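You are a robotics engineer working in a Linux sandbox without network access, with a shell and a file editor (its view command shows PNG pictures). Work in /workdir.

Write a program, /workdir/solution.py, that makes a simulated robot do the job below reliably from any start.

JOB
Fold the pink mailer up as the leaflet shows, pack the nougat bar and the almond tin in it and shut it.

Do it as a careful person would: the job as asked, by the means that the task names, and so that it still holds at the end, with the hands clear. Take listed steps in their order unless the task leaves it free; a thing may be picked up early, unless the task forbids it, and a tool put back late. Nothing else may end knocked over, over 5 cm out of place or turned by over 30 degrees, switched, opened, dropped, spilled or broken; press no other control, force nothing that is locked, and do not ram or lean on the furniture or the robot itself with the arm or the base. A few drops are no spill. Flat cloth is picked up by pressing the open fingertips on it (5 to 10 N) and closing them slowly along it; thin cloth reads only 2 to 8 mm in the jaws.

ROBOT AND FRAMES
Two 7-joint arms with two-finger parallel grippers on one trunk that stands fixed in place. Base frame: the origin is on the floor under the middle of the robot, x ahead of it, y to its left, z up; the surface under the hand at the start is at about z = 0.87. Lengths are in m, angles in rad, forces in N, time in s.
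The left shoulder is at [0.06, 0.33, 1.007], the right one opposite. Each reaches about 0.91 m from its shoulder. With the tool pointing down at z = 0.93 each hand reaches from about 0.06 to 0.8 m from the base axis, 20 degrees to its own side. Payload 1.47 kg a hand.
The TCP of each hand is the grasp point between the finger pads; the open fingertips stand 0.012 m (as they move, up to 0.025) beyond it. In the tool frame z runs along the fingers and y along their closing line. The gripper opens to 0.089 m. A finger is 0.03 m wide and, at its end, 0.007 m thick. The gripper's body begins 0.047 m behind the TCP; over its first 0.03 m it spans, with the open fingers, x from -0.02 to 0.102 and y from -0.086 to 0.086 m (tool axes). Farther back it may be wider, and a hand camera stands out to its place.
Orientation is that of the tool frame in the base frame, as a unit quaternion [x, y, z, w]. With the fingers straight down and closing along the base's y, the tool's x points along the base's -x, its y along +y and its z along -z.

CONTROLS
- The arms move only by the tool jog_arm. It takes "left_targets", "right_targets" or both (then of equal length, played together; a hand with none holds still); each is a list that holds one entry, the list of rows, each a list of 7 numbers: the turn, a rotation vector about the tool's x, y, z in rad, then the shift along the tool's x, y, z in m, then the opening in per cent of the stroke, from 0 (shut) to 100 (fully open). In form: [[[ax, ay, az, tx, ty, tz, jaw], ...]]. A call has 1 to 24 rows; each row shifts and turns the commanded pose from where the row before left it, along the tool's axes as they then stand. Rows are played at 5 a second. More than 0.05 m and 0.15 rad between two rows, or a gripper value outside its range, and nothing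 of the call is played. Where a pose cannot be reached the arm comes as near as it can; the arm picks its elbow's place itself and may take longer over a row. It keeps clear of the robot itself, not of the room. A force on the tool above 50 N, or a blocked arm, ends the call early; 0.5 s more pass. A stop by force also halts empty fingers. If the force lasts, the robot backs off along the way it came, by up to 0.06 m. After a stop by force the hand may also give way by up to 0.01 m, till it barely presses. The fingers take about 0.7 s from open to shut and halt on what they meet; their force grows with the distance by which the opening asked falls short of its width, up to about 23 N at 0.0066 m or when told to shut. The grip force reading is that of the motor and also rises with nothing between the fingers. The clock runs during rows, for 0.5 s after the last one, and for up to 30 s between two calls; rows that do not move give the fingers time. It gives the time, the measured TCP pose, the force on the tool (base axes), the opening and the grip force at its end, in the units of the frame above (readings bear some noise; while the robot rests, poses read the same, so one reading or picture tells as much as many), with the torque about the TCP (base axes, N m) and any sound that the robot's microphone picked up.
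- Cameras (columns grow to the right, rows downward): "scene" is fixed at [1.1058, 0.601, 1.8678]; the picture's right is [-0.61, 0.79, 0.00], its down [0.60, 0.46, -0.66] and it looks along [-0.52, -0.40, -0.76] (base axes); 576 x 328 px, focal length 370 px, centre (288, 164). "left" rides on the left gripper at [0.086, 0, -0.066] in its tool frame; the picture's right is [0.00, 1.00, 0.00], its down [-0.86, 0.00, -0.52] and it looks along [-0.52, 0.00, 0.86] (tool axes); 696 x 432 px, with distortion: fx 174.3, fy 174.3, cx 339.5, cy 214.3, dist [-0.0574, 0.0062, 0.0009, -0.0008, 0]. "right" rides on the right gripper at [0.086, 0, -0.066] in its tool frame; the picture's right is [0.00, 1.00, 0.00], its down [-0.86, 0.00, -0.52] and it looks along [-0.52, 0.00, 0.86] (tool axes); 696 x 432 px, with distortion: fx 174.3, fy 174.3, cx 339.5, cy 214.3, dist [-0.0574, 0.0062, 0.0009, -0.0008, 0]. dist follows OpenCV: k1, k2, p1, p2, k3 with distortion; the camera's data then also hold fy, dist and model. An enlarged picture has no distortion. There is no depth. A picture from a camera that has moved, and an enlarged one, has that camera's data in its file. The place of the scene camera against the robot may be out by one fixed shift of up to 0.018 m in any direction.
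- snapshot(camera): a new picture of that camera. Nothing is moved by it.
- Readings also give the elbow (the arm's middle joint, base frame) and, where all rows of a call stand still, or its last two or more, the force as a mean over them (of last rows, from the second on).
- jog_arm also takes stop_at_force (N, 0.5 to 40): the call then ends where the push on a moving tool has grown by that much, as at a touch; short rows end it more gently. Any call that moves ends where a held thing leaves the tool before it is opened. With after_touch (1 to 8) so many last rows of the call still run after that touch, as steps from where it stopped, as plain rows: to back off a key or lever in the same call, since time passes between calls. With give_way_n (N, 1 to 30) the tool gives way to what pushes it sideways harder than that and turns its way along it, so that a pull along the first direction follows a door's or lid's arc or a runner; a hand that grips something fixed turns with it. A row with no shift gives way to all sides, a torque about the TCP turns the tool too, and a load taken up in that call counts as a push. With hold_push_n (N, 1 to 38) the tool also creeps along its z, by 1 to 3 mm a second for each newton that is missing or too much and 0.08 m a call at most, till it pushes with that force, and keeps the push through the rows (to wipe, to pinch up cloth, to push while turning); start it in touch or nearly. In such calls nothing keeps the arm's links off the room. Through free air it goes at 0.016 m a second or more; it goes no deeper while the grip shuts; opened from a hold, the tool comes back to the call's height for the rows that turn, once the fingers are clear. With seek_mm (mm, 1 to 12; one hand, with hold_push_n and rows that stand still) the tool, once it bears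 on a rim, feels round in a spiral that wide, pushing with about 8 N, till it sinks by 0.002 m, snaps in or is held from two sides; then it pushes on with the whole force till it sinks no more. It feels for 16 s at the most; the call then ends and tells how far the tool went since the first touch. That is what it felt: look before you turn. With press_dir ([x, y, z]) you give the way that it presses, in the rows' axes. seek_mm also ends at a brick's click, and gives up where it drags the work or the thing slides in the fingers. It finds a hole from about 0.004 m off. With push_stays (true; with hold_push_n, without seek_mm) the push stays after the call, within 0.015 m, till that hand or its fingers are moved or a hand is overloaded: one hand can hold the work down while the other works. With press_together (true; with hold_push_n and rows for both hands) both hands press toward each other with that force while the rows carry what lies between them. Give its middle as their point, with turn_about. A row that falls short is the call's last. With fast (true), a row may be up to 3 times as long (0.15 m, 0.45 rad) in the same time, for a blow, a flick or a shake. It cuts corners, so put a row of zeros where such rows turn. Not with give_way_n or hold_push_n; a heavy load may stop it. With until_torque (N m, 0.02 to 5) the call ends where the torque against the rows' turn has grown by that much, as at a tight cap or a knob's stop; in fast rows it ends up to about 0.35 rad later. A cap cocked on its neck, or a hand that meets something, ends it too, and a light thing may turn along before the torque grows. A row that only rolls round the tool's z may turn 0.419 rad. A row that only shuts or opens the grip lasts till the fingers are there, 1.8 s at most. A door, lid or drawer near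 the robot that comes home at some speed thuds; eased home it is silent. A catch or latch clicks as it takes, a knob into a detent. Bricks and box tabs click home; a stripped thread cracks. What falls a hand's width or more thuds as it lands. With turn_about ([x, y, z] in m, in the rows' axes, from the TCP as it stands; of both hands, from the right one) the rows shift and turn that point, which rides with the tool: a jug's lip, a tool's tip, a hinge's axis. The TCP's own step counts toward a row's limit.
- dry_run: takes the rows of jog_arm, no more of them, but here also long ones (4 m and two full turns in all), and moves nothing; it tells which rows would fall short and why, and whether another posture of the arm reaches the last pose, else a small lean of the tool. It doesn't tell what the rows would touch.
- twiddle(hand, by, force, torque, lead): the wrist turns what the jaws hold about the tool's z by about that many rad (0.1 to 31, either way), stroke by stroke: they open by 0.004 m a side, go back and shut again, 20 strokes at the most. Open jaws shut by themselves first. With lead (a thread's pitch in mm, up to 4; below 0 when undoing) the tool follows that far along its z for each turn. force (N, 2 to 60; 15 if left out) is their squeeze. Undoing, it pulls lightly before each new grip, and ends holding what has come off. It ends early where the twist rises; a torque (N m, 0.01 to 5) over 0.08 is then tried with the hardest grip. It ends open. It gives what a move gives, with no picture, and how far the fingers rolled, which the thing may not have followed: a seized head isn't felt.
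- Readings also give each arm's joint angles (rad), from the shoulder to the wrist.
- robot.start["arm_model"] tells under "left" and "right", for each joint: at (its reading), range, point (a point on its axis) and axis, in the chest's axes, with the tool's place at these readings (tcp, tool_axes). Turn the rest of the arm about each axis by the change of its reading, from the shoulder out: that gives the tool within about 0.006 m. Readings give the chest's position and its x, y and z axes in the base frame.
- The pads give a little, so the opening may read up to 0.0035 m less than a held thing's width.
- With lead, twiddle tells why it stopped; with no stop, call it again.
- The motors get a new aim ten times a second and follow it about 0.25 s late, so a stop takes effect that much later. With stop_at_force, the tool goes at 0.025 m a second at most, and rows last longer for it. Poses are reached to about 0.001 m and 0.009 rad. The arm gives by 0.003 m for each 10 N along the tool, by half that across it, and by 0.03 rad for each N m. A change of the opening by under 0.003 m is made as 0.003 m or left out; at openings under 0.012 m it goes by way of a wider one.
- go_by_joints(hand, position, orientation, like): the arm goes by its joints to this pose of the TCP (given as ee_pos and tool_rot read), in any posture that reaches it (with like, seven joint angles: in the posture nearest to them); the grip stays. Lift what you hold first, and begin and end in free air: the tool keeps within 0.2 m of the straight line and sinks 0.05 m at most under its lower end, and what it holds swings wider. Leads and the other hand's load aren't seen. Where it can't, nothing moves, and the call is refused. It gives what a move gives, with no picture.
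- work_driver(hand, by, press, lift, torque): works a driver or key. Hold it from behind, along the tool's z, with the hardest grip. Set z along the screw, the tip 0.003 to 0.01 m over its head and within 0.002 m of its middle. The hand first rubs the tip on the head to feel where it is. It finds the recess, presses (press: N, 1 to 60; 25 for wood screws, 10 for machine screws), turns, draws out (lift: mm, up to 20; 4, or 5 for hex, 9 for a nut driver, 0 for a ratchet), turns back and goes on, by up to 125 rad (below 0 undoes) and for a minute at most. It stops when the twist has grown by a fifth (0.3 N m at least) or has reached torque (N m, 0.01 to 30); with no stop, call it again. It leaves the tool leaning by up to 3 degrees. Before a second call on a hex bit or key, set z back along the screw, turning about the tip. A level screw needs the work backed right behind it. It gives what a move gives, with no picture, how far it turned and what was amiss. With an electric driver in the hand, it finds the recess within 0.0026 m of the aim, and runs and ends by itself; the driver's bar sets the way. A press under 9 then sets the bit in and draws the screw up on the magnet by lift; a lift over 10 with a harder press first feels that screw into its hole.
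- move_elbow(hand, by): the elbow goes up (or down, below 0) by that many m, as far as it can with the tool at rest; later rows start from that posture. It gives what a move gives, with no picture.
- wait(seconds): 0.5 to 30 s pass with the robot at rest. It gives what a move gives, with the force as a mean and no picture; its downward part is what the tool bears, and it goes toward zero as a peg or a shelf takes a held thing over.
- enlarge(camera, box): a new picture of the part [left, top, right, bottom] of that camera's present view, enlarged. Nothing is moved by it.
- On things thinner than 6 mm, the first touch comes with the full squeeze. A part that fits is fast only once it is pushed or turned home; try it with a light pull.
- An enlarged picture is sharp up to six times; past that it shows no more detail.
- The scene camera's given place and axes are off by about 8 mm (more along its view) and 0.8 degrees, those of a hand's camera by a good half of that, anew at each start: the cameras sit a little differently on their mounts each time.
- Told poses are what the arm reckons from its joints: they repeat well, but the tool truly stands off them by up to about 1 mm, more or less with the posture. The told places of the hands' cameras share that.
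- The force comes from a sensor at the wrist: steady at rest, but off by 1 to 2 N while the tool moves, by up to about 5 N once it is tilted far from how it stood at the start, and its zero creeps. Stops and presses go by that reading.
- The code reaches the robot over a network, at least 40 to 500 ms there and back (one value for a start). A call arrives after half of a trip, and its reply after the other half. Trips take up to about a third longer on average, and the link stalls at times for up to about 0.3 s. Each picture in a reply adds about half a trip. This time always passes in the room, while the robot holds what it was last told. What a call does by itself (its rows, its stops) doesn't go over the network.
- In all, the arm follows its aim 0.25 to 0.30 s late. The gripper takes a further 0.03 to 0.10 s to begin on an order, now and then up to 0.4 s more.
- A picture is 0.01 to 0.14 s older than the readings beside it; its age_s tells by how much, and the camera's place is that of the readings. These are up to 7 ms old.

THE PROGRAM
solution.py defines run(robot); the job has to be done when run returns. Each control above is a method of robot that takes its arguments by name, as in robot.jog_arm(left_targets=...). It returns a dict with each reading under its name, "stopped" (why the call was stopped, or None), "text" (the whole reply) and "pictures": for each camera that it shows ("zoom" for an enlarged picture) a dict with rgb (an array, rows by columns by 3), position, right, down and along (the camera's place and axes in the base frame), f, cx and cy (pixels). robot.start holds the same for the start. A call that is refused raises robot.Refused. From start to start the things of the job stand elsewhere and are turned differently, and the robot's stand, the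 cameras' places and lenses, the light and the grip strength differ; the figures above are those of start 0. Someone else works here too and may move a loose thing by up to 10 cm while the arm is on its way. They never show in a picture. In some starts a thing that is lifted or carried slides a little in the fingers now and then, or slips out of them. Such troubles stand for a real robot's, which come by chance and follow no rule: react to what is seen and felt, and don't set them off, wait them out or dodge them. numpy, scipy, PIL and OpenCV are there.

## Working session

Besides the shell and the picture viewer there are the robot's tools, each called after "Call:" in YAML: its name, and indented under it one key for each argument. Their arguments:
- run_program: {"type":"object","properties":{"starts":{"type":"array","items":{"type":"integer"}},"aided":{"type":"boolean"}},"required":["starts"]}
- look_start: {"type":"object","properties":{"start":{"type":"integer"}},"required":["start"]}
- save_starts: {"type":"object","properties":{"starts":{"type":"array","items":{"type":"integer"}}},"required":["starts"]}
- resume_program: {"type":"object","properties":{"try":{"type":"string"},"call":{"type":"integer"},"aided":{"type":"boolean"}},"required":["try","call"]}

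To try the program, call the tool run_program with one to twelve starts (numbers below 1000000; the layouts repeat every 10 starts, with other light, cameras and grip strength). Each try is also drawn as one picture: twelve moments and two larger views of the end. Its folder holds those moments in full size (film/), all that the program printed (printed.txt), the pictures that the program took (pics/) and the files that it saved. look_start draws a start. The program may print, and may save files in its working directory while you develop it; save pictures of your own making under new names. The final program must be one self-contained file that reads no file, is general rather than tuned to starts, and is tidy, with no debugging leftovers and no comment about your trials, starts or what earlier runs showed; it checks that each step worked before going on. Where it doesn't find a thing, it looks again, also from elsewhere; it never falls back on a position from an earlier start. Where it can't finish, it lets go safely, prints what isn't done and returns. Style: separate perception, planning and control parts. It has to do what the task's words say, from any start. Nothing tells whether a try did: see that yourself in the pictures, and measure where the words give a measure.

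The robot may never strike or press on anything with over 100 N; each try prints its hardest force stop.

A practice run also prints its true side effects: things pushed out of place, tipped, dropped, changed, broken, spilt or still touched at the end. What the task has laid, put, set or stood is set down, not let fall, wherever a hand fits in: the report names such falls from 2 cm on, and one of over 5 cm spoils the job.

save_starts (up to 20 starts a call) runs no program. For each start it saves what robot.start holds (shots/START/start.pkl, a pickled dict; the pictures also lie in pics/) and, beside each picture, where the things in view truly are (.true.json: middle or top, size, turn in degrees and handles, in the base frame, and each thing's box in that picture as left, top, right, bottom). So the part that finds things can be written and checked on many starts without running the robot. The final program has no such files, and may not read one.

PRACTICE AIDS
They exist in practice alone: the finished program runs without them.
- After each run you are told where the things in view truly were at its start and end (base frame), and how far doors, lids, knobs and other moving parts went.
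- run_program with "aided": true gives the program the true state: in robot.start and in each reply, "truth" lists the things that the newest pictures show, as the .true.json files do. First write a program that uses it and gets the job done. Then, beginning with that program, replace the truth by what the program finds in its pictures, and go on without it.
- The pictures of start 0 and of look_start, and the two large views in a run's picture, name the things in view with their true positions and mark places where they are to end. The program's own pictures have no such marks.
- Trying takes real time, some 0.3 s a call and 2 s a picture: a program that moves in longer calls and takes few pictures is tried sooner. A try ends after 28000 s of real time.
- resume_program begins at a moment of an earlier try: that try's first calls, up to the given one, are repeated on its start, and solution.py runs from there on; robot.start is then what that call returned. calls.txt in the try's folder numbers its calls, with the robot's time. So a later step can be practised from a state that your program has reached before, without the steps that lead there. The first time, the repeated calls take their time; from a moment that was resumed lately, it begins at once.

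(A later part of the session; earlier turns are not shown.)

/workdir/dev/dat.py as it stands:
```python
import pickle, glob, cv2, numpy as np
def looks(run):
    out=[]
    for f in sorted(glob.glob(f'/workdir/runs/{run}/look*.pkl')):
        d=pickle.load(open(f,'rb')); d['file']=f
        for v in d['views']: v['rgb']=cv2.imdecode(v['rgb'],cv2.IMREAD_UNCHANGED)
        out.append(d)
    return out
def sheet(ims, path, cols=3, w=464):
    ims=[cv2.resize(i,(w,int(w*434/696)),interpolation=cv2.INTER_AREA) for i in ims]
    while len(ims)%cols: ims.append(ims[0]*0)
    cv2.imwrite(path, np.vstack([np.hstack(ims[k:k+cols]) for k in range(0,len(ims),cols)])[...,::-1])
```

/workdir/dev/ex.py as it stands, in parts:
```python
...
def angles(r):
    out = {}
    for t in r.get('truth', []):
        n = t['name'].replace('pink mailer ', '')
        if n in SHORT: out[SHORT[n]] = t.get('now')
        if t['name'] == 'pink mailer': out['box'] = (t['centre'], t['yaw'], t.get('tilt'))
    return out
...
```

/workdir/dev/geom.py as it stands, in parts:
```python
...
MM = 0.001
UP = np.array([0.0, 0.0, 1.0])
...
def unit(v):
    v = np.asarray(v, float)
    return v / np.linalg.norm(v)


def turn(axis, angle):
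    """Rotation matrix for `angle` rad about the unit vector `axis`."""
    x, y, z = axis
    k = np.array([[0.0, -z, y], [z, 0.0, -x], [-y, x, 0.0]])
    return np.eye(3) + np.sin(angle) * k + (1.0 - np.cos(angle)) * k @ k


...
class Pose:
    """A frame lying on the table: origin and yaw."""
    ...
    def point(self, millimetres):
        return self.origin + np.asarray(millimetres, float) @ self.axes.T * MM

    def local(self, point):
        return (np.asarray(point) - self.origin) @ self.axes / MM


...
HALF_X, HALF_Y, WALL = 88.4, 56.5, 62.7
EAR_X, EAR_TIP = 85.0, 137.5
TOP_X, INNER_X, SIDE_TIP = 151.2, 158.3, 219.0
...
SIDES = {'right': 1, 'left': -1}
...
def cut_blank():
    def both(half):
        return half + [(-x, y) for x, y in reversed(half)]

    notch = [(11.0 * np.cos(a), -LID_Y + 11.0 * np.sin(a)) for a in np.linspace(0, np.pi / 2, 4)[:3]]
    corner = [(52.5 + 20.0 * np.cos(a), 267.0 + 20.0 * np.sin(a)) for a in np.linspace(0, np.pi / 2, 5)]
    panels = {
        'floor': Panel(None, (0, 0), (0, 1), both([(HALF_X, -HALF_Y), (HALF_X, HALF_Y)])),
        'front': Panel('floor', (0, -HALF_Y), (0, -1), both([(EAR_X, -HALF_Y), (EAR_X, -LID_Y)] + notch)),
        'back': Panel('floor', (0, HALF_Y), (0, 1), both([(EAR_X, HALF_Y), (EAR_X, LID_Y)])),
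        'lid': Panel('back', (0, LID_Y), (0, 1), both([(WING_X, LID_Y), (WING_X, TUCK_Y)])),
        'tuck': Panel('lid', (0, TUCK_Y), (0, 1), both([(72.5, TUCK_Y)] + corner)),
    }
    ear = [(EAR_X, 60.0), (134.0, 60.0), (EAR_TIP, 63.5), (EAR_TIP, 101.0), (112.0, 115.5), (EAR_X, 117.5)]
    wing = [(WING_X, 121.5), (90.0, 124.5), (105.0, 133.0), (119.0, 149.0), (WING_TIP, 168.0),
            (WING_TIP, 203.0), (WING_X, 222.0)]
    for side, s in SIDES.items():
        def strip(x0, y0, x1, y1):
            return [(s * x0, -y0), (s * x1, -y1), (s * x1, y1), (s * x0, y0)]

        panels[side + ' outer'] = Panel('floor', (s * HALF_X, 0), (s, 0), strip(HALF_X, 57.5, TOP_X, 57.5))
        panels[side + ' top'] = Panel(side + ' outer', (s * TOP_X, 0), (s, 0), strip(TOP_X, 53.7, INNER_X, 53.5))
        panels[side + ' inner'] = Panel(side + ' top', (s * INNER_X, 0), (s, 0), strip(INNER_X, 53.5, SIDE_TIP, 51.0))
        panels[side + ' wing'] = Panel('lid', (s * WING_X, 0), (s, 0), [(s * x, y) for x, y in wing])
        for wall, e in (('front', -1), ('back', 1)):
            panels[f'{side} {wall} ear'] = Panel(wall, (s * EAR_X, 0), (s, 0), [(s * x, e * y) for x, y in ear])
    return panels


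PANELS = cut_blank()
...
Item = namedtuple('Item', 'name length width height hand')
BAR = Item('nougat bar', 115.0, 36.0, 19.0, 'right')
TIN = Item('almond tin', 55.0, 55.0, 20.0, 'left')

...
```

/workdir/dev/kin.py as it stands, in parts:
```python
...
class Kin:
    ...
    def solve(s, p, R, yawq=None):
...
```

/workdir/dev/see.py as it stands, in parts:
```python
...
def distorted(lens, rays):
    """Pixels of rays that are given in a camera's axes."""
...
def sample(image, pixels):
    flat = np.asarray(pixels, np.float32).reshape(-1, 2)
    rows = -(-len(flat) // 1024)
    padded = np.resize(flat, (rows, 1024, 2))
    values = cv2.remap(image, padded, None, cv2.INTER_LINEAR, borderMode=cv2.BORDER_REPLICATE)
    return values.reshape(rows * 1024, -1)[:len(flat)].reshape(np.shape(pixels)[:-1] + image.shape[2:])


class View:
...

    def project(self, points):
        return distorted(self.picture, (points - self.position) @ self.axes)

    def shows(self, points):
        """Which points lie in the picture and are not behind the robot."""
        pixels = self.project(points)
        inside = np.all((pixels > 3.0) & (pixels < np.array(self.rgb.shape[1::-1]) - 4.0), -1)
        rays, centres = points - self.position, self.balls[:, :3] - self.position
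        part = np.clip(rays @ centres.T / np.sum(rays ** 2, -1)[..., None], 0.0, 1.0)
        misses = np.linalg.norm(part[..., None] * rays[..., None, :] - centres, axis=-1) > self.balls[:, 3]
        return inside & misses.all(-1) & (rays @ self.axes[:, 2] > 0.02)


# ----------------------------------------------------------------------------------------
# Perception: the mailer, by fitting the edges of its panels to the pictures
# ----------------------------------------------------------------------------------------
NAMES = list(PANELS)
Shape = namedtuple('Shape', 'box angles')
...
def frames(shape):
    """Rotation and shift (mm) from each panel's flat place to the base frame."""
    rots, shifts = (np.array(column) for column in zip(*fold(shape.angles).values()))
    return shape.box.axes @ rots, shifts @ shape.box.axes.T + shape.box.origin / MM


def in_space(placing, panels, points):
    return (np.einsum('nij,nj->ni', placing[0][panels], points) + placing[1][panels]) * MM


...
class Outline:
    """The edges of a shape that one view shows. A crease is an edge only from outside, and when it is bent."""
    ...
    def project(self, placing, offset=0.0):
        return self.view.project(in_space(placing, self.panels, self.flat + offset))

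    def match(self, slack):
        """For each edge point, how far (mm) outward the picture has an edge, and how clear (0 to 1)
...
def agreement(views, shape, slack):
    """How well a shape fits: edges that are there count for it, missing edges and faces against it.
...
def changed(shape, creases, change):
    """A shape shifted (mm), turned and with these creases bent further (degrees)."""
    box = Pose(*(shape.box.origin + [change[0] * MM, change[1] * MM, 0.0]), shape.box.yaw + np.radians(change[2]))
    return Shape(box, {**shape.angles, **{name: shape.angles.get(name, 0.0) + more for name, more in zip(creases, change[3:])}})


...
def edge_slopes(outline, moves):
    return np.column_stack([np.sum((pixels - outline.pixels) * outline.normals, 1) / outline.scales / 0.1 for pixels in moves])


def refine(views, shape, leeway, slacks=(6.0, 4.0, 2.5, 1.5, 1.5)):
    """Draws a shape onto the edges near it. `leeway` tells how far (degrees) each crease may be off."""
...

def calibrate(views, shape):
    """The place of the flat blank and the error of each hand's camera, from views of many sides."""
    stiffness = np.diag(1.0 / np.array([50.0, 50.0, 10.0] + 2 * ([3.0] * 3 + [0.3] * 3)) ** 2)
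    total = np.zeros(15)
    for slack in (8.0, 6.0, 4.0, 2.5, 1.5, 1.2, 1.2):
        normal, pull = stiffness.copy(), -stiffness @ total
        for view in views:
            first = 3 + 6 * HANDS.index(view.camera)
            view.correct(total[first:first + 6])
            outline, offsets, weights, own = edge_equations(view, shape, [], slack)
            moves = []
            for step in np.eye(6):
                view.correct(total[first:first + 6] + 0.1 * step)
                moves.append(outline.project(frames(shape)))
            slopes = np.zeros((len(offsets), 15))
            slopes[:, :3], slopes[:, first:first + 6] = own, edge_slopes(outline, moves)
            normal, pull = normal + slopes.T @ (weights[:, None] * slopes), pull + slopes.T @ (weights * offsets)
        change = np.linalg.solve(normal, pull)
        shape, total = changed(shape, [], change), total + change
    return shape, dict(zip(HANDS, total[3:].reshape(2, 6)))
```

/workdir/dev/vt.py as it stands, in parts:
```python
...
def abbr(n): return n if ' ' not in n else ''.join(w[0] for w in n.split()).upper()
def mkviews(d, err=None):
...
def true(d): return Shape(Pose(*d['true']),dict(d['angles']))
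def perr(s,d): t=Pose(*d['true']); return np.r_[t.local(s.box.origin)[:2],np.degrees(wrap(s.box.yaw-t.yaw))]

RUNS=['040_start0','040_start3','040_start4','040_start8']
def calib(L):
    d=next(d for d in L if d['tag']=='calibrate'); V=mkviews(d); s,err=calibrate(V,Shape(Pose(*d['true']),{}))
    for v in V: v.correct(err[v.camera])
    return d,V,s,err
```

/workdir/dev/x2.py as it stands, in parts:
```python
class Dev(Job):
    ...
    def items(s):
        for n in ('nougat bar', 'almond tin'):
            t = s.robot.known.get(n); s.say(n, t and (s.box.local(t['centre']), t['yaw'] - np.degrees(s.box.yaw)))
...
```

View /tmp/a.png

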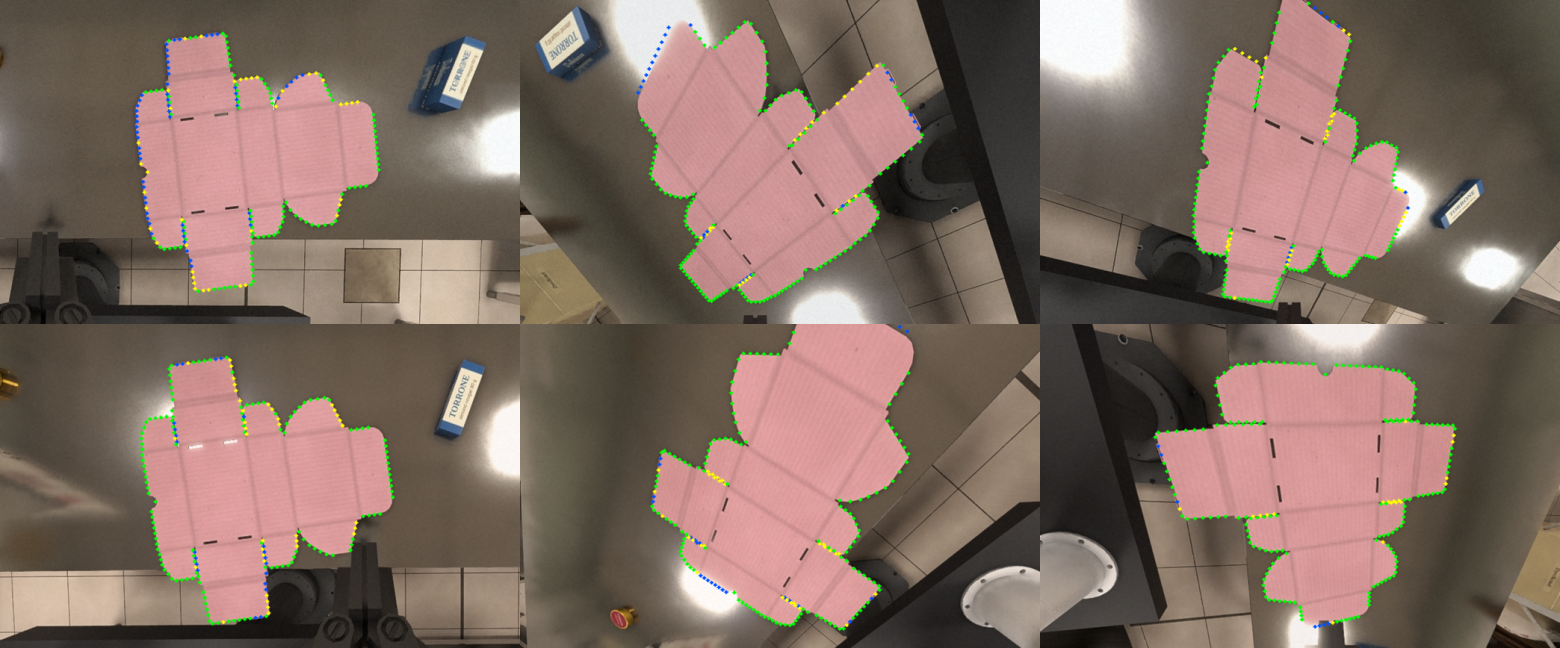

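```bash
cd /workdir/dev; python3 - <<'E'
s=open('geom.py').read()
s=s.replace("ear = [(EAR_X, 60.0), (134.0, 60.0), (EAR_TIP, 63.5), (EAR_TIP, 101.0), (112.0, 115.5), (EAR_X, 117.5)]","ear = [(EAR_X, 59.5), (134.0, 59.5), (EAR_TIP, 63.0), (EAR_TIP, 101.0), (112.0, 116.0), (EAR_X, 117.5)]")
s=s.replace("strip(HALF_X, 57.5, TOP_X, 57.5)","strip(HALF_X, 58.3, TOP_X, 58.3)").replace("strip(TOP_X, 53.7, INNER_X, 53.5)","strip(TOP_X, 54.5, INNER_X, 54.5)")
s=s.replace("(s, 0), strip(INNER_X, 53.5, SIDE_TIP, 51.0))","(s, 0), [(s * x, y) for x, y in inner])")
s=s.replace("""    for side, s in SIDES.items():
        def strip""","""    inner = [(INNER_X, 54.5), (SIDE_TIP, 51.7), (SIDE_TIP, 41.0), (222.0, 40.0), (222.0, 20.0), (SIDE_TIP, 19.0)]
    inner += [(x, -y) for x, y in reversed(inner)]
    for side, s in SIDES.items():
        def strip""")
open('geom.py','w').write(s)
E
cat > vt2.py <<'E'
exec(open('vt.py').read())
rng=np.random.default_rng(0)
for r in RUNS:
    L=looks(r); d,V,s,err=calib(L); print(r,perr(s,d),[round(float(agreement([v],s,1.5)[1]),2) for v in V])
    for i,d in enumerate(L):
        if d['tag']!='look' or (r=='040_start4' and i>23): continue
        V=mkviews(d,err); t=true(d); free={k:6. for k in ('front','back','lid','tuck') if abs(t.angles.get(k,0))>3}
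        free.update({k:10. for k in t.angles if ('ear' in k or 'wing' in k) and abs(t.angles[k])>3})
        g=changed(t,list(free),rng.normal(size=3+len(free))*np.r_[3,3,1,np.array(list(free.values()))*.6])
        s=refine(V,g,free)
        print(i,''.join(v.camera[0] for v in V),perr(s,d),f'{agreement(V,s,2.)[1]:.2f}',' '.join(f'{abbr(k)}:{s.angles[k]-t.angles[k]:.0f}' for k in free if abs(s.angles[k]-t.angles[k])>1.5))
E
python3 vt2.py
```

```text
040_start0 [ 0.2  0.5 -0.1] [0.63, 0.7, 0.73, 0.68, 0.73, 0.71]
3 lr [-0.1  0.6  0.3] 0.69 
4 lr [ 0.   0.4 -0.1] 0.73 
5 lr [-0.3 -0.4 -0.2] 0.75 
6 lr [ 0.2 -0.1 -0.2] 0.74 
7 lr [-0.   0.5 -0.1] 0.74 
9 l [ 0.3 -0.6 -0.1] 0.74 
10 l [ 0.3 -0.5 -0.2] 0.72 
11 lr [ 0.1  0.2 -0.1] 0.74 
12 r [ 0.4  0.8 -0.1] 0.84 LFE:3
13 r [-0.1  0.8 -0.1] 0.82 tuck:4
14 lr [ 0.5 -0.2  0.1] 0.67 tuck:8 LFE:2
15 r [ 0.4  1.3 -0.1] 0.74 LBE:-7 LFE:10
16 r [ 0.8  1.  -0.2] 0.41 back:3 lid:5 tuck:-7 LBE:18 LFE:-4
17 lr [ 0.9 -0.5  0. ] 0.72 tuck:3 RFE:4 RBE:2
18 r [ 0.3 -0.5 -0.1] 0.65 tuck:4 RBE:2
19 r [ 0.7  0.  -0.1] 0.65 lid:-2 tuck:3 RFE:2 RBE:2 LBE:-2 LFE:-2
20 r [-0.2  0.6 -0.4] 0.52 back:2 lid:-2 tuck:2 RFE:3 RBE:2 LBE:-5 LFE:-6
21 lr [ 0.2 -0.4 -0. ] 0.49 tuck:6 RBE:2 LFE:-9
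22 r [ 0.4 -0.4  0.2] 0.30 back:4 lid:2 tuck:4 LBE:-14 LFE:7
23 r [0.3 0.4 0.1] 0.42 RFE:-5 RBE:-7 LBE:7 LFE:-7
24 r [-0.3  1.1 -0.3] 0.21 back:-7 lid:2 RFE:-6 RBE:-11 LBE:-6 LFE:-4
25 lr [ 0.2 -0.8 -0.4] 0.40 RFE:-5 RBE:-5 LBE:4 LFE:17
26 r [-0.5  1.4 -0.3] 0.40 front:-2 back:2 lid:-2 RFE:4 LBE:-5 LFE:-7
27 r [-1.1 -1.2 -0.6] 0.35 front:-11 RFE:-3 RBE:12 LBE:-7 LFE:13
28 lr [-0.8  1.  -0.5] 0.36 RFE:-7 RBE:-5 LBE:12 LFE:-7
33 lr [-0.8 -1.3 -0.5] 0.37 RFE:-5 RBE:-9 LBE:-7 LFE:20
38 lr [-1.  -1.5 -0.7] 0.38 RFE:14 RBE:-7 LBE:-9 LFE:-16
39 r [-0.1  1.5 -0.7] 0.36 front:-2 back:2 lid:-2 RFE:-2 RBE:15 LBE:18 LFE:18
40 r [-0.7 -1.7  0.2] 0.44 RFE:14 RBE:-4 LBE:-6 LFE:-5
41 lr [ 0.  -0.6 -0.3] 0.32 back:-2 lid:2 tuck:4 RFE:-5 RBE:-7 RW:-13 LBE:-6 LFE:-6
040_start3 [-0.7  0.5 -0.1] [0.56, 0.4, 0.69, 0.64, 0.67, 0.6]
3 lr [-1.4 -1.6 -0.5] 0.70 
4 lr [-0.5 -0.7 -0.2] 0.66 
5 lr [-1.  -0.3 -0.2] 0.69 
6 lr [-1.  1.  0.] 0.68 
7 lr [-1.   0.5 -0.1] 0.67 
9 l [-0.6  0.5 -0.2] 0.66 
10 l [ 0.1  0.8 -0.3] 0.65 front:-2
11 lr [-0.9  1.   0. ] 0.58 front:-11
12 r [-1.2  1.7  0.1] 0.80 LFE:-2
13 r [-1.3  1.7 -0.2] 0.79 tuck:4
14 lr [-1.   1.1 -0.1] 0.66 tuck:7
15 r [-0.3  1.5  0.1] 0.69 LBE:-7 LFE:-10
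16 r [-0.2  1.8  0. ] 0.63 tuck:2 LBE:10 LFE:-9 RFE:5
040_start4 [-0.1  1.  -0.1] [0.67, 0.63, 0.62, 0.69, 0.66, 0.79]
3 lr [-0.9  0.6  0. ] 0.66 
4 lr [-0.4  0.4 -0.2] 0.74 
5 lr [-0.8  0.6  0.1] 0.75 
6 lr [-0.4  0.7 -0. ] 0.75 
7 lr [-0.2  0.9 -0.1] 0.75 
9 l [-0.1  1.1 -0.2] 0.72 
10 l [ 0.4  1.  -0. ] 0.73 
11 lr [-0.4  0.8  0.2] 0.77 
12 r [-0.9  1.3 -0.1] 0.84 LFE:-3
13 r [-1.1  1.5 -0. ] 0.81 tuck:4
14 lr [-0.3  1.2 -0.1] 0.70 lid:-2 tuck:6
15 r [0.2 1.3 0.4] 0.64 tuck:2 RBE:19 LBE:-2 RFE:-15 LFE:-5
16 r [0.  1.5 0.1] 0.70 tuck:2 LBE:-2 LFE:-2
17 lr [-0.1 -0.2 -0. ] 0.74 tuck:3 RBE:2 RFE:3
18 r [-0.4 -0.5 -0.1] 0.45 lid:8 tuck:10 RBE:3 RFE:2
19 r [-0.7 -0.3  0. ] 0.68 tuck:3 RBE:2 RFE:2 LFE:-2
20 r [-0.9 -0.8 -1.1] 0.23 back:2 lid:6 tuck:2 RBE:2 LBE:-5 LFE:-5
21 lr [ 0.7 -0.6  0.3] 0.39 back:-2 lid:5 tuck:5 RBE:-3 LBE:-23 LFE:4
22 r [ 0.4  2.  -0.2] 0.31 back:-2 lid:-5 RBE:-2 LFE:-4
23 r [ 0.6 -0.3  0.6] 0.41 RBE:2 LBE:8 RFE:2 LFE:-11
040_start8 [0.  0.2 0.2] [0.54, 0.69, 0.66, 0.66, 0.64, 0.75]
3 lr [-0.1 -0.3 -0. ] 0.66 
4 lr [ 0.2 -0.7  0. ] 0.70 
5 lr [-0.3 -0.4 -0. ] 0.69 
6 lr [-0.   0.8 -0. ] 0.69 
7 lr [-0.4 -0.1  0.3] 0.68 
9 l [-0.2 -0.2  0.1] 0.66 
10 l [-0.3 -0.  -0.2] 0.67 front:-2
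11 lr [-0.6  1.1  0.1] 0.67 
12 r [-0.5  1.9  0.2] 0.82 
13 r [-0.5  1.3  0.2] 0.80 tuck:4
14 lr [-0.7  0.3  0.3] 0.66 tuck:7
15 r [ 0.4  1.2 -0. ] 0.61 lid:-2 tuck:3 RBE:15
16 r [ 0.5  1.5 -0. ] 0.68 tuck:2 LBE:-6 RBE:-2 LFE:8
17 lr [-0.9 -0.7 -0. ] 0.69 lid:-2 tuck:4 RBE:-3 RFE:3
18 r [-1.  -0.   0.2] 0.68 tuck:4 RBE:-3 RFE:-12
19 r [-0.6  0.  -0. ] 0.49 tuck:2 RBE:3 RFE:2
20 r [-0.6 -0.   0.1] 0.53 lid:-2 tuck:2 LBE:-8 RBE:3 LFE:19 RFE:3
21 lr [ 0.1 -0.8  0.4] 0.43 tuck:-7 LBE:-21 RBE:3 LFE:-8
22 r [0.2 0.8 0.3] 0.36 lid:5 tuck:9 RBE:-2 LFE:-3
23 r [-0.2  0.1  0.2] 0.36 tuck:3 RBE:-7 LFE:9 RFE:-6
24 r [0.9 0.2 0.5] 0.39 lid:3 LBE:14 RBE:-9 LFE:-2 RFE:19
```

```bash
cd /workdir/dev; cat > vt3.py <<'E'
exec(open('vt.py').read())
eq={}
for r in RUNS:
    L=looks(r); d,V,s,err=calib(L)
    for i,d in enumerate(L):
        if d['tag']!='look' or i<11 or (r=='040_start4' and i>22): continue
        t=true(d); pl=frames(t)
        for v in mkviews(d,err):
            o=Outline(v,t); off,cl=o.match(3.)
            ax=[np.array([PANELS[NAMES[p]].out for p in o.panels]).reshape(-1,3), np.tile(UP,(len(o.panels),1))]
            ax.append(ax[1]*(np.sum((o.flat-np.array([PANELS[NAMES[p]].pivot for p in o.panels]).reshape(-1,3))*ax[0],1)*np.radians(1))[:,None])
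            J=edge_slopes(o,[o.project(pl,0.1*a) for a in ax])
            for p,j,a,c in zip(o.panels,J,off,cl):
                n=NAMES[p]; key=(n.replace('right ','').replace('left ',''),int(round(t.angles.get(n,0)/45)*45))
                eq.setdefault(key,[]).append((*j,a,c))
for k in sorted(eq):
    A=np.array(eq[k]); w=A[:,4]; 
    sol=lambda c: np.linalg.solve((A[:,c].T*w**2)@A[:,c]+.5*np.eye(len(c)),(A[:,c].T*w**2)@A[:,3])
    print(k,len(A),f'clar {w.mean():.2f} mean off {np.average(A[:,3],weights=w**2+1e-9):.1f}','out,normal',sol([0,1]),'out,normal,deg',sol([0,1,2]))
E
python3 vt3.py
```

```text
('back', 90) 72 clar 0.39 mean off -0.4 out,normal [0.2 0.3] out,normal,deg [0.2 0.3 0. ]
('back ear', -45) 510 clar 0.57 mean off 0.2 out,normal [ 0.4 -0. ] out,normal,deg [ 0.4 -0.1  0. ]
('back ear', 0) 441 clar 0.66 mean off 0.7 out,normal [ 0.7 -0. ] out,normal,deg [ 0.7 -0.2  0.4]
('back ear', 90) 1362 clar 0.29 mean off -0.1 out,normal [-1.3 -0.1] out,normal,deg [-1.4  0.1 -0.3]
('front', 90) 1232 clar 0.76 mean off -0.4 out,normal [-0.6 -0.1] out,normal,deg [-1.   1.3 -1.5]
('front ear', 0) 807 clar 0.75 mean off -0.2 out,normal [0.  0.3] out,normal,deg [0.  0.1 0.4]
('front ear', 90) 1305 clar 0.27 mean off 0.2 out,normal [-0.7 -0.1] out,normal,deg [-0.6 -0.4  0.7]
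('inner', 0) 2027 clar 0.82 mean off 0.3 out,normal [ 0.9 -0.8] out,normal,deg [ 0.8 -1.   0.3]
('inner', 90) 1197 clar 0.17 mean off -0.4 out,normal [0.8 0.9] out,normal,deg [0.8 0.9 0.1]
('lid', 90) 116 clar 0.71 mean off 1.1 out,normal [-0.1  0.3] out,normal,deg [-0.2  1.1 -0.8]
('outer', 0) 1058 clar 0.56 mean off 0.1 out,normal [-0.  -0.8] out,normal,deg [-0.  -1.   0.3]
('outer', 90) 990 clar 0.39 mean off -0.3 out,normal [-0.2  0.4] out,normal,deg [-0.1  0.3  0.2]
('top', 90) 1089 clar 0.39 mean off -0.1 out,normal [-0.2  0.4] out,normal,deg [-0.1  0.3  3.2]
('tuck', 0) 1249 clar 0.67 mean off 0.1 out,normal [-0.1 -0. ] out,normal,deg [-0.1 -0.2  0.2]
('tuck', 45) 35 clar 0.58 mean off -0.6 out,normal [0.3 1.5] out,normal,deg [0.2 1.5 0.1]
('tuck', 90) 38 clar 0.03 mean off -0.3 out,normal [-0.  -0.3] out,normal,deg [-0.  -0.3  0. ]
('wing', 0) 1795 clar 0.73 mean off 0.6 out,normal [ 0.7 -0.3] out,normal,deg [ 0.7 -0.  -0.4]
('wing', 90) 558 clar 0.61 mean off 0.2 out,normal [ 0.2 -0.1] out,normal,deg [ 0.3 -0.4  0.9]
```

```bash
cd /workdir/dev; python3 - <<'E'
s=open('see.py').read()
s=s.replace('''    def project(self, points):
        return distorted(self.picture, (points - self.position) @ self.axes)
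''','''    def project(self, points):
        return distorted(self.picture, (points - self.position) @ self.axes)

    def votes(self):
        """1 where the picture is pink, -1 where it is not, and 0 on the robot and round the rim."""
        votes = 2.0 * self.pink - 1.0
        for *centre, radius in self.balls:
            way = np.array(centre) - self.position
            if way @ self.axes[:, 2] > radius:
                first = unit(np.cross(way, self.axes[:, 0]))
                ring = [centre + radius * turn(unit(way), angle) @ first for angle in np.arange(0.0, 6.2, 0.4)]
                cv2.fillConvexPoly(votes, self.project(np.array(ring)).clip(-5000, 5000).astype(np.int32), 0.0)
        votes[[0, -1]], votes[:, [0, -1]] = 0.0, 0.0
        return votes
''')
s=s.replace('''def calibrate(views''','''def telltales(view, shape):
    """Points (mm, the box's frame) that should look pink, and points beside the outline that should not."""
    placing, outline = frames(shape), Outline(view, shape)
    covered = np.zeros(view.pink.shape, np.float32)
    for index, panel in enumerate(PANELS.values()):
        corners = in_space(placing, [index] * len(panel.outline), np.c_[panel.outline, np.zeros(len(panel.outline))])
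        cv2.fillPoly(covered, [view.project(corners).clip(-5000, 5000).astype(np.int32)], 1.0)
    inside, outside = (in_space(placing, outline.panels, outline.flat + reach * outline.out) for reach in (-9.0, 9.0))
    free = sample(covered, view.project(outside)) < 0.5 if len(outside) else []
    return shape.box.local(inside[free][::2]), shape.box.local(outside[free][::2])


def search(views, shape, reach, turns):
    """The place that best covers the pink, up to `reach` mm from the shape's and at one of these turns (degrees)."""
    grid = np.arange(-reach, reach + 1.0, 10.0) * MM
    origins = shape.box.origin + np.stack(np.meshgrid(grid, grid, [0.0]), -1).reshape(-1, 3)
    scores = np.zeros((len(turns), len(origins)))
    for view in views:
        votes = view.votes()
        for sign, points in zip((1.0, -1.0), telltales(view, shape)):
            for row, angle in zip(scores, turns if len(points) else ()):
                offsets = points @ turn(UP, shape.box.yaw + np.radians(angle)).T * MM
                row += sign * sample(votes, view.project(origins[:, None] + offsets)).sum(1)
    row, column = np.unravel_index(scores.argmax(), scores.shape)
    return Shape(Pose(*origins[column], shape.box.yaw + np.radians(turns[row])), shape.angles)


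def sweep(views, shape, crease, low, high):
    """The shape with this crease at the angle that fits best; of like angles, the one expected."""
    expected = shape.angles.get(crease, 0.0)
    angles = np.append(np.arange(low, high + 1.0, 4.0), expected)
    shapes = [Shape(shape.box, {**shape.angles, crease: angle}) for angle in angles]
    scores = [agreement(views, trial, 3.0)[0] for trial in shapes] - 1.5 * np.tanh(np.abs(angles - expected) / 20.0)
    return shapes[int(np.argmax(scores))]


def calibrate(views''')
open('see.py','w').write(s)
E
cat > vt4.py <<'E'
exec(open('vt.py').read())
for r in RUNS:
    L=looks(r); d,V,s,err=calib(L)
    for i,ks in ((10,['front']),(11,['front']),(13,['tuck']),(14,['back','lid']),(15,['right front ear','right back ear']),(16,['right front ear','right back ear']),(18,['left front ear','left back ear']),(19,['left front ear','left back ear']),(20,['left outer']),(23,['right outer','right wing']),(24,['right wing']),(26,['left wing']),(27,['left wing']),(39,['lid','tuck']),(40,['lid','tuck']),(41,['lid'])):
        if i>=len(L) or (r=='040_start4' and i>23): continue
        d=L[i]; V=mkviews(d,err); t=refine(V,true(d),{})
        for k in ks:
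            A=np.arange(-60,131,4.); S=np.array([agreement(V,Shape(t.box,{**t.angles,k:a}),3.)[0] for a in A]); b=S.argmax(); far=np.abs(A-t.angles.get(k,0))>14
            print(r[-1],i,abbr(k),f'true {t.angles.get(k,0):.0f} best {A[b]:.0f} margin {S[~far].max()-S[far].max():.1f} (at {A[far][S[far].argmax()]:.0f})', end=' | ')
        print()
E
python3 vt4.py
```

```text
0 10 front true 16 best 16 margin 22.6 (at 60) | 
0 11 front true 86 best 84 margin 60.5 (at 100) | 
0 13 tuck true 20 best 24 margin 2.3 (at -8) | 
0 14 back true 88 best 88 margin 105.1 (at -48) | 0 14 lid true -34 best -32 margin 64.1 (at 124) | 
0 15 RFE true -11 best -12 margin 8.5 (at 24) | 0 15 RBE true -35 best -36 margin 8.3 (at -8) | 
0 16 RFE true 94 best 96 margin 8.0 (at 112) | 0 16 RBE true 92 best 92 margin 5.1 (at -4) | 
0 18 LFE true -11 best -12 margin 2.3 (at 20) | 0 18 LBE true -28 best -28 margin 7.7 (at 8) | 
0 19 LFE true 95 best 20 margin -0.6 (at 20) | 0 19 LBE true 88 best 88 margin 6.7 (at 0) | 
0 20 LO true 90 best 60 margin -2.7 (at 60) | 
0 23 RO true 90 best 60 margin -0.4 (at 60) | 0 23 RW true 0 best 0 margin 8.6 (at 28) | 
0 24 RW true 89 best 88 margin 6.9 (at 104) | 
0 26 LW true 1 best 0 margin 8.5 (at 24) | 
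0 27 LW true 91 best 92 margin 7.1 (at 76) | 
0 39 lid true -15 best -12 margin 44.1 (at 0) | 0 39 tuck true 18 best 20 margin 0.0 (at 32) | 
0 40 lid true -32 best -32 margin 87.2 (at 92) | 0 40 tuck true 67 best 68 margin 28.0 (at 116) | 
0 41 lid true 91 best 92 margin 44.6 (at 76) | 
3 10 front true 16 best 16 margin 19.8 (at 56) | 
3 11 front true 85 best 84 margin 61.1 (at 100) | 
3 13 tuck true 20 best 24 margin 2.3 (at -8) | 
3 14 back true 89 best 88 margin 82.0 (at -48) | 3 14 lid true -34 best -28 margin 57.3 (at 124) | 
3 15 RFE true -10 best -12 margin 7.2 (at 24) | 3 15 RBE true -37 best -36 margin 7.5 (at -8) | 
3 16 RFE true 95 best 96 margin 7.6 (at 80) | 3 16 RBE true 92 best 92 margin 2.4 (at 0) | 
4 10 front true 16 best 16 margin 21.9 (at 60) | 
4 11 front true 86 best 84 margin 56.9 (at 124) | 
4 13 tuck true 20 best 24 margin 2.4 (at -8) | 
4 14 back true 89 best 88 margin 109.8 (at -48) | 4 14 lid true -33 best -28 margin 60.0 (at 124) | 
4 15 RFE true -12 best -12 margin 8.6 (at 24) | 4 15 RBE true -36 best -36 margin 8.5 (at -8) | 
4 16 RFE true 95 best 96 margin 9.2 (at 112) | 4 16 RBE true 91 best 92 margin 4.0 (at 0) | 
4 18 LFE true -12 best -12 margin 6.9 (at 24) | 4 18 LBE true -28 best -28 margin 6.8 (at 4) | 
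4 19 LFE true 95 best 96 margin 1.5 (at 24) | 4 19 LBE true 88 best 88 margin 5.8 (at -4) | 
4 20 LO true 90 best 88 margin 1.3 (at 60) | 
4 23 RO true 52 best 52 margin 16.5 (at -48) | 4 23 RW true 0 best 0 margin 10.5 (at 32) | 
8 10 front true 16 best 16 margin 21.4 (at 56) | 
8 11 front true 86 best 84 margin 56.8 (at 72) | 
8 13 tuck true 19 best 24 margin 2.2 (at -8) | 
8 14 back true 88 best 88 margin 102.6 (at -48) | 8 14 lid true -33 best -28 margin 68.8 (at 124) | 
8 15 RFE true -12 best -12 margin 8.5 (at 24) | 8 15 RBE true -35 best -36 margin 8.0 (at -8) | 
8 16 RFE true 94 best 96 margin 8.3 (at 80) | 8 16 RBE true 92 best 92 margin 5.6 (at 0) | 
8 18 LFE true -12 best -12 margin 3.5 (at 20) | 8 18 LBE true -27 best -28 margin 7.4 (at 12) | 
8 19 LFE true 93 best 20 margin -0.6 (at 20) | 8 19 LBE true 86 best 88 margin 6.7 (at 0) | 
8 20 LO true 90 best 60 margin -4.0 (at 60) | 
8 23 RO true 90 best 88 margin 1.5 (at 60) | 8 23 RW true 0 best 0 margin 8.3 (at 28) | 
8 24 RW true 91 best 88 margin 5.0 (at 108) | 
```

```bash
cd /workdir/dev; cat > vt5.py <<'E'
exec(open('vt.py').read())
ims=[]
for r,ids in (('040_start0',(1,2,29,30,31,32,34,35,36,37)),('040_start4',(1,2,30,35,37)),('040_start8',(1,2)),('040_start3',(1,))):
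    L=looks(r); d,V,s,err=calib(L)
    for i in ids:
        if i>=len(L): continue
        d=L[i]; v=mkviews(d,err)[0]; n='almond tin' if 'tin' in d['tag'] else 'nougat bar'; t=d['known'][n]
        p=Pose(*t['centre'][:2],t['centre'][2]+.01,np.radians(t['yaw']))
        X,Y=np.meshgrid(np.arange(-80,80,.5),np.arange(50,-50,-.5)); im=sample(v.rgb,v.project(p.point(np.stack([X,Y,0*X],-1)))).astype(np.uint8).copy()
        cv2.putText(im,d['tag'][:12],(2,14),0,.5,(255,255,0),1)
        if n=='nougat bar': cv2.rectangle(im,(45,64),(275,136),(0,255,0),1)
        else: cv2.circle(im,(160,100),55,(0,255,0),1)
        ims.append(im)
sheet(ims,'/tmp/a.png',5,320)
E
python3 vt5.py
```

```text
(no output)
```

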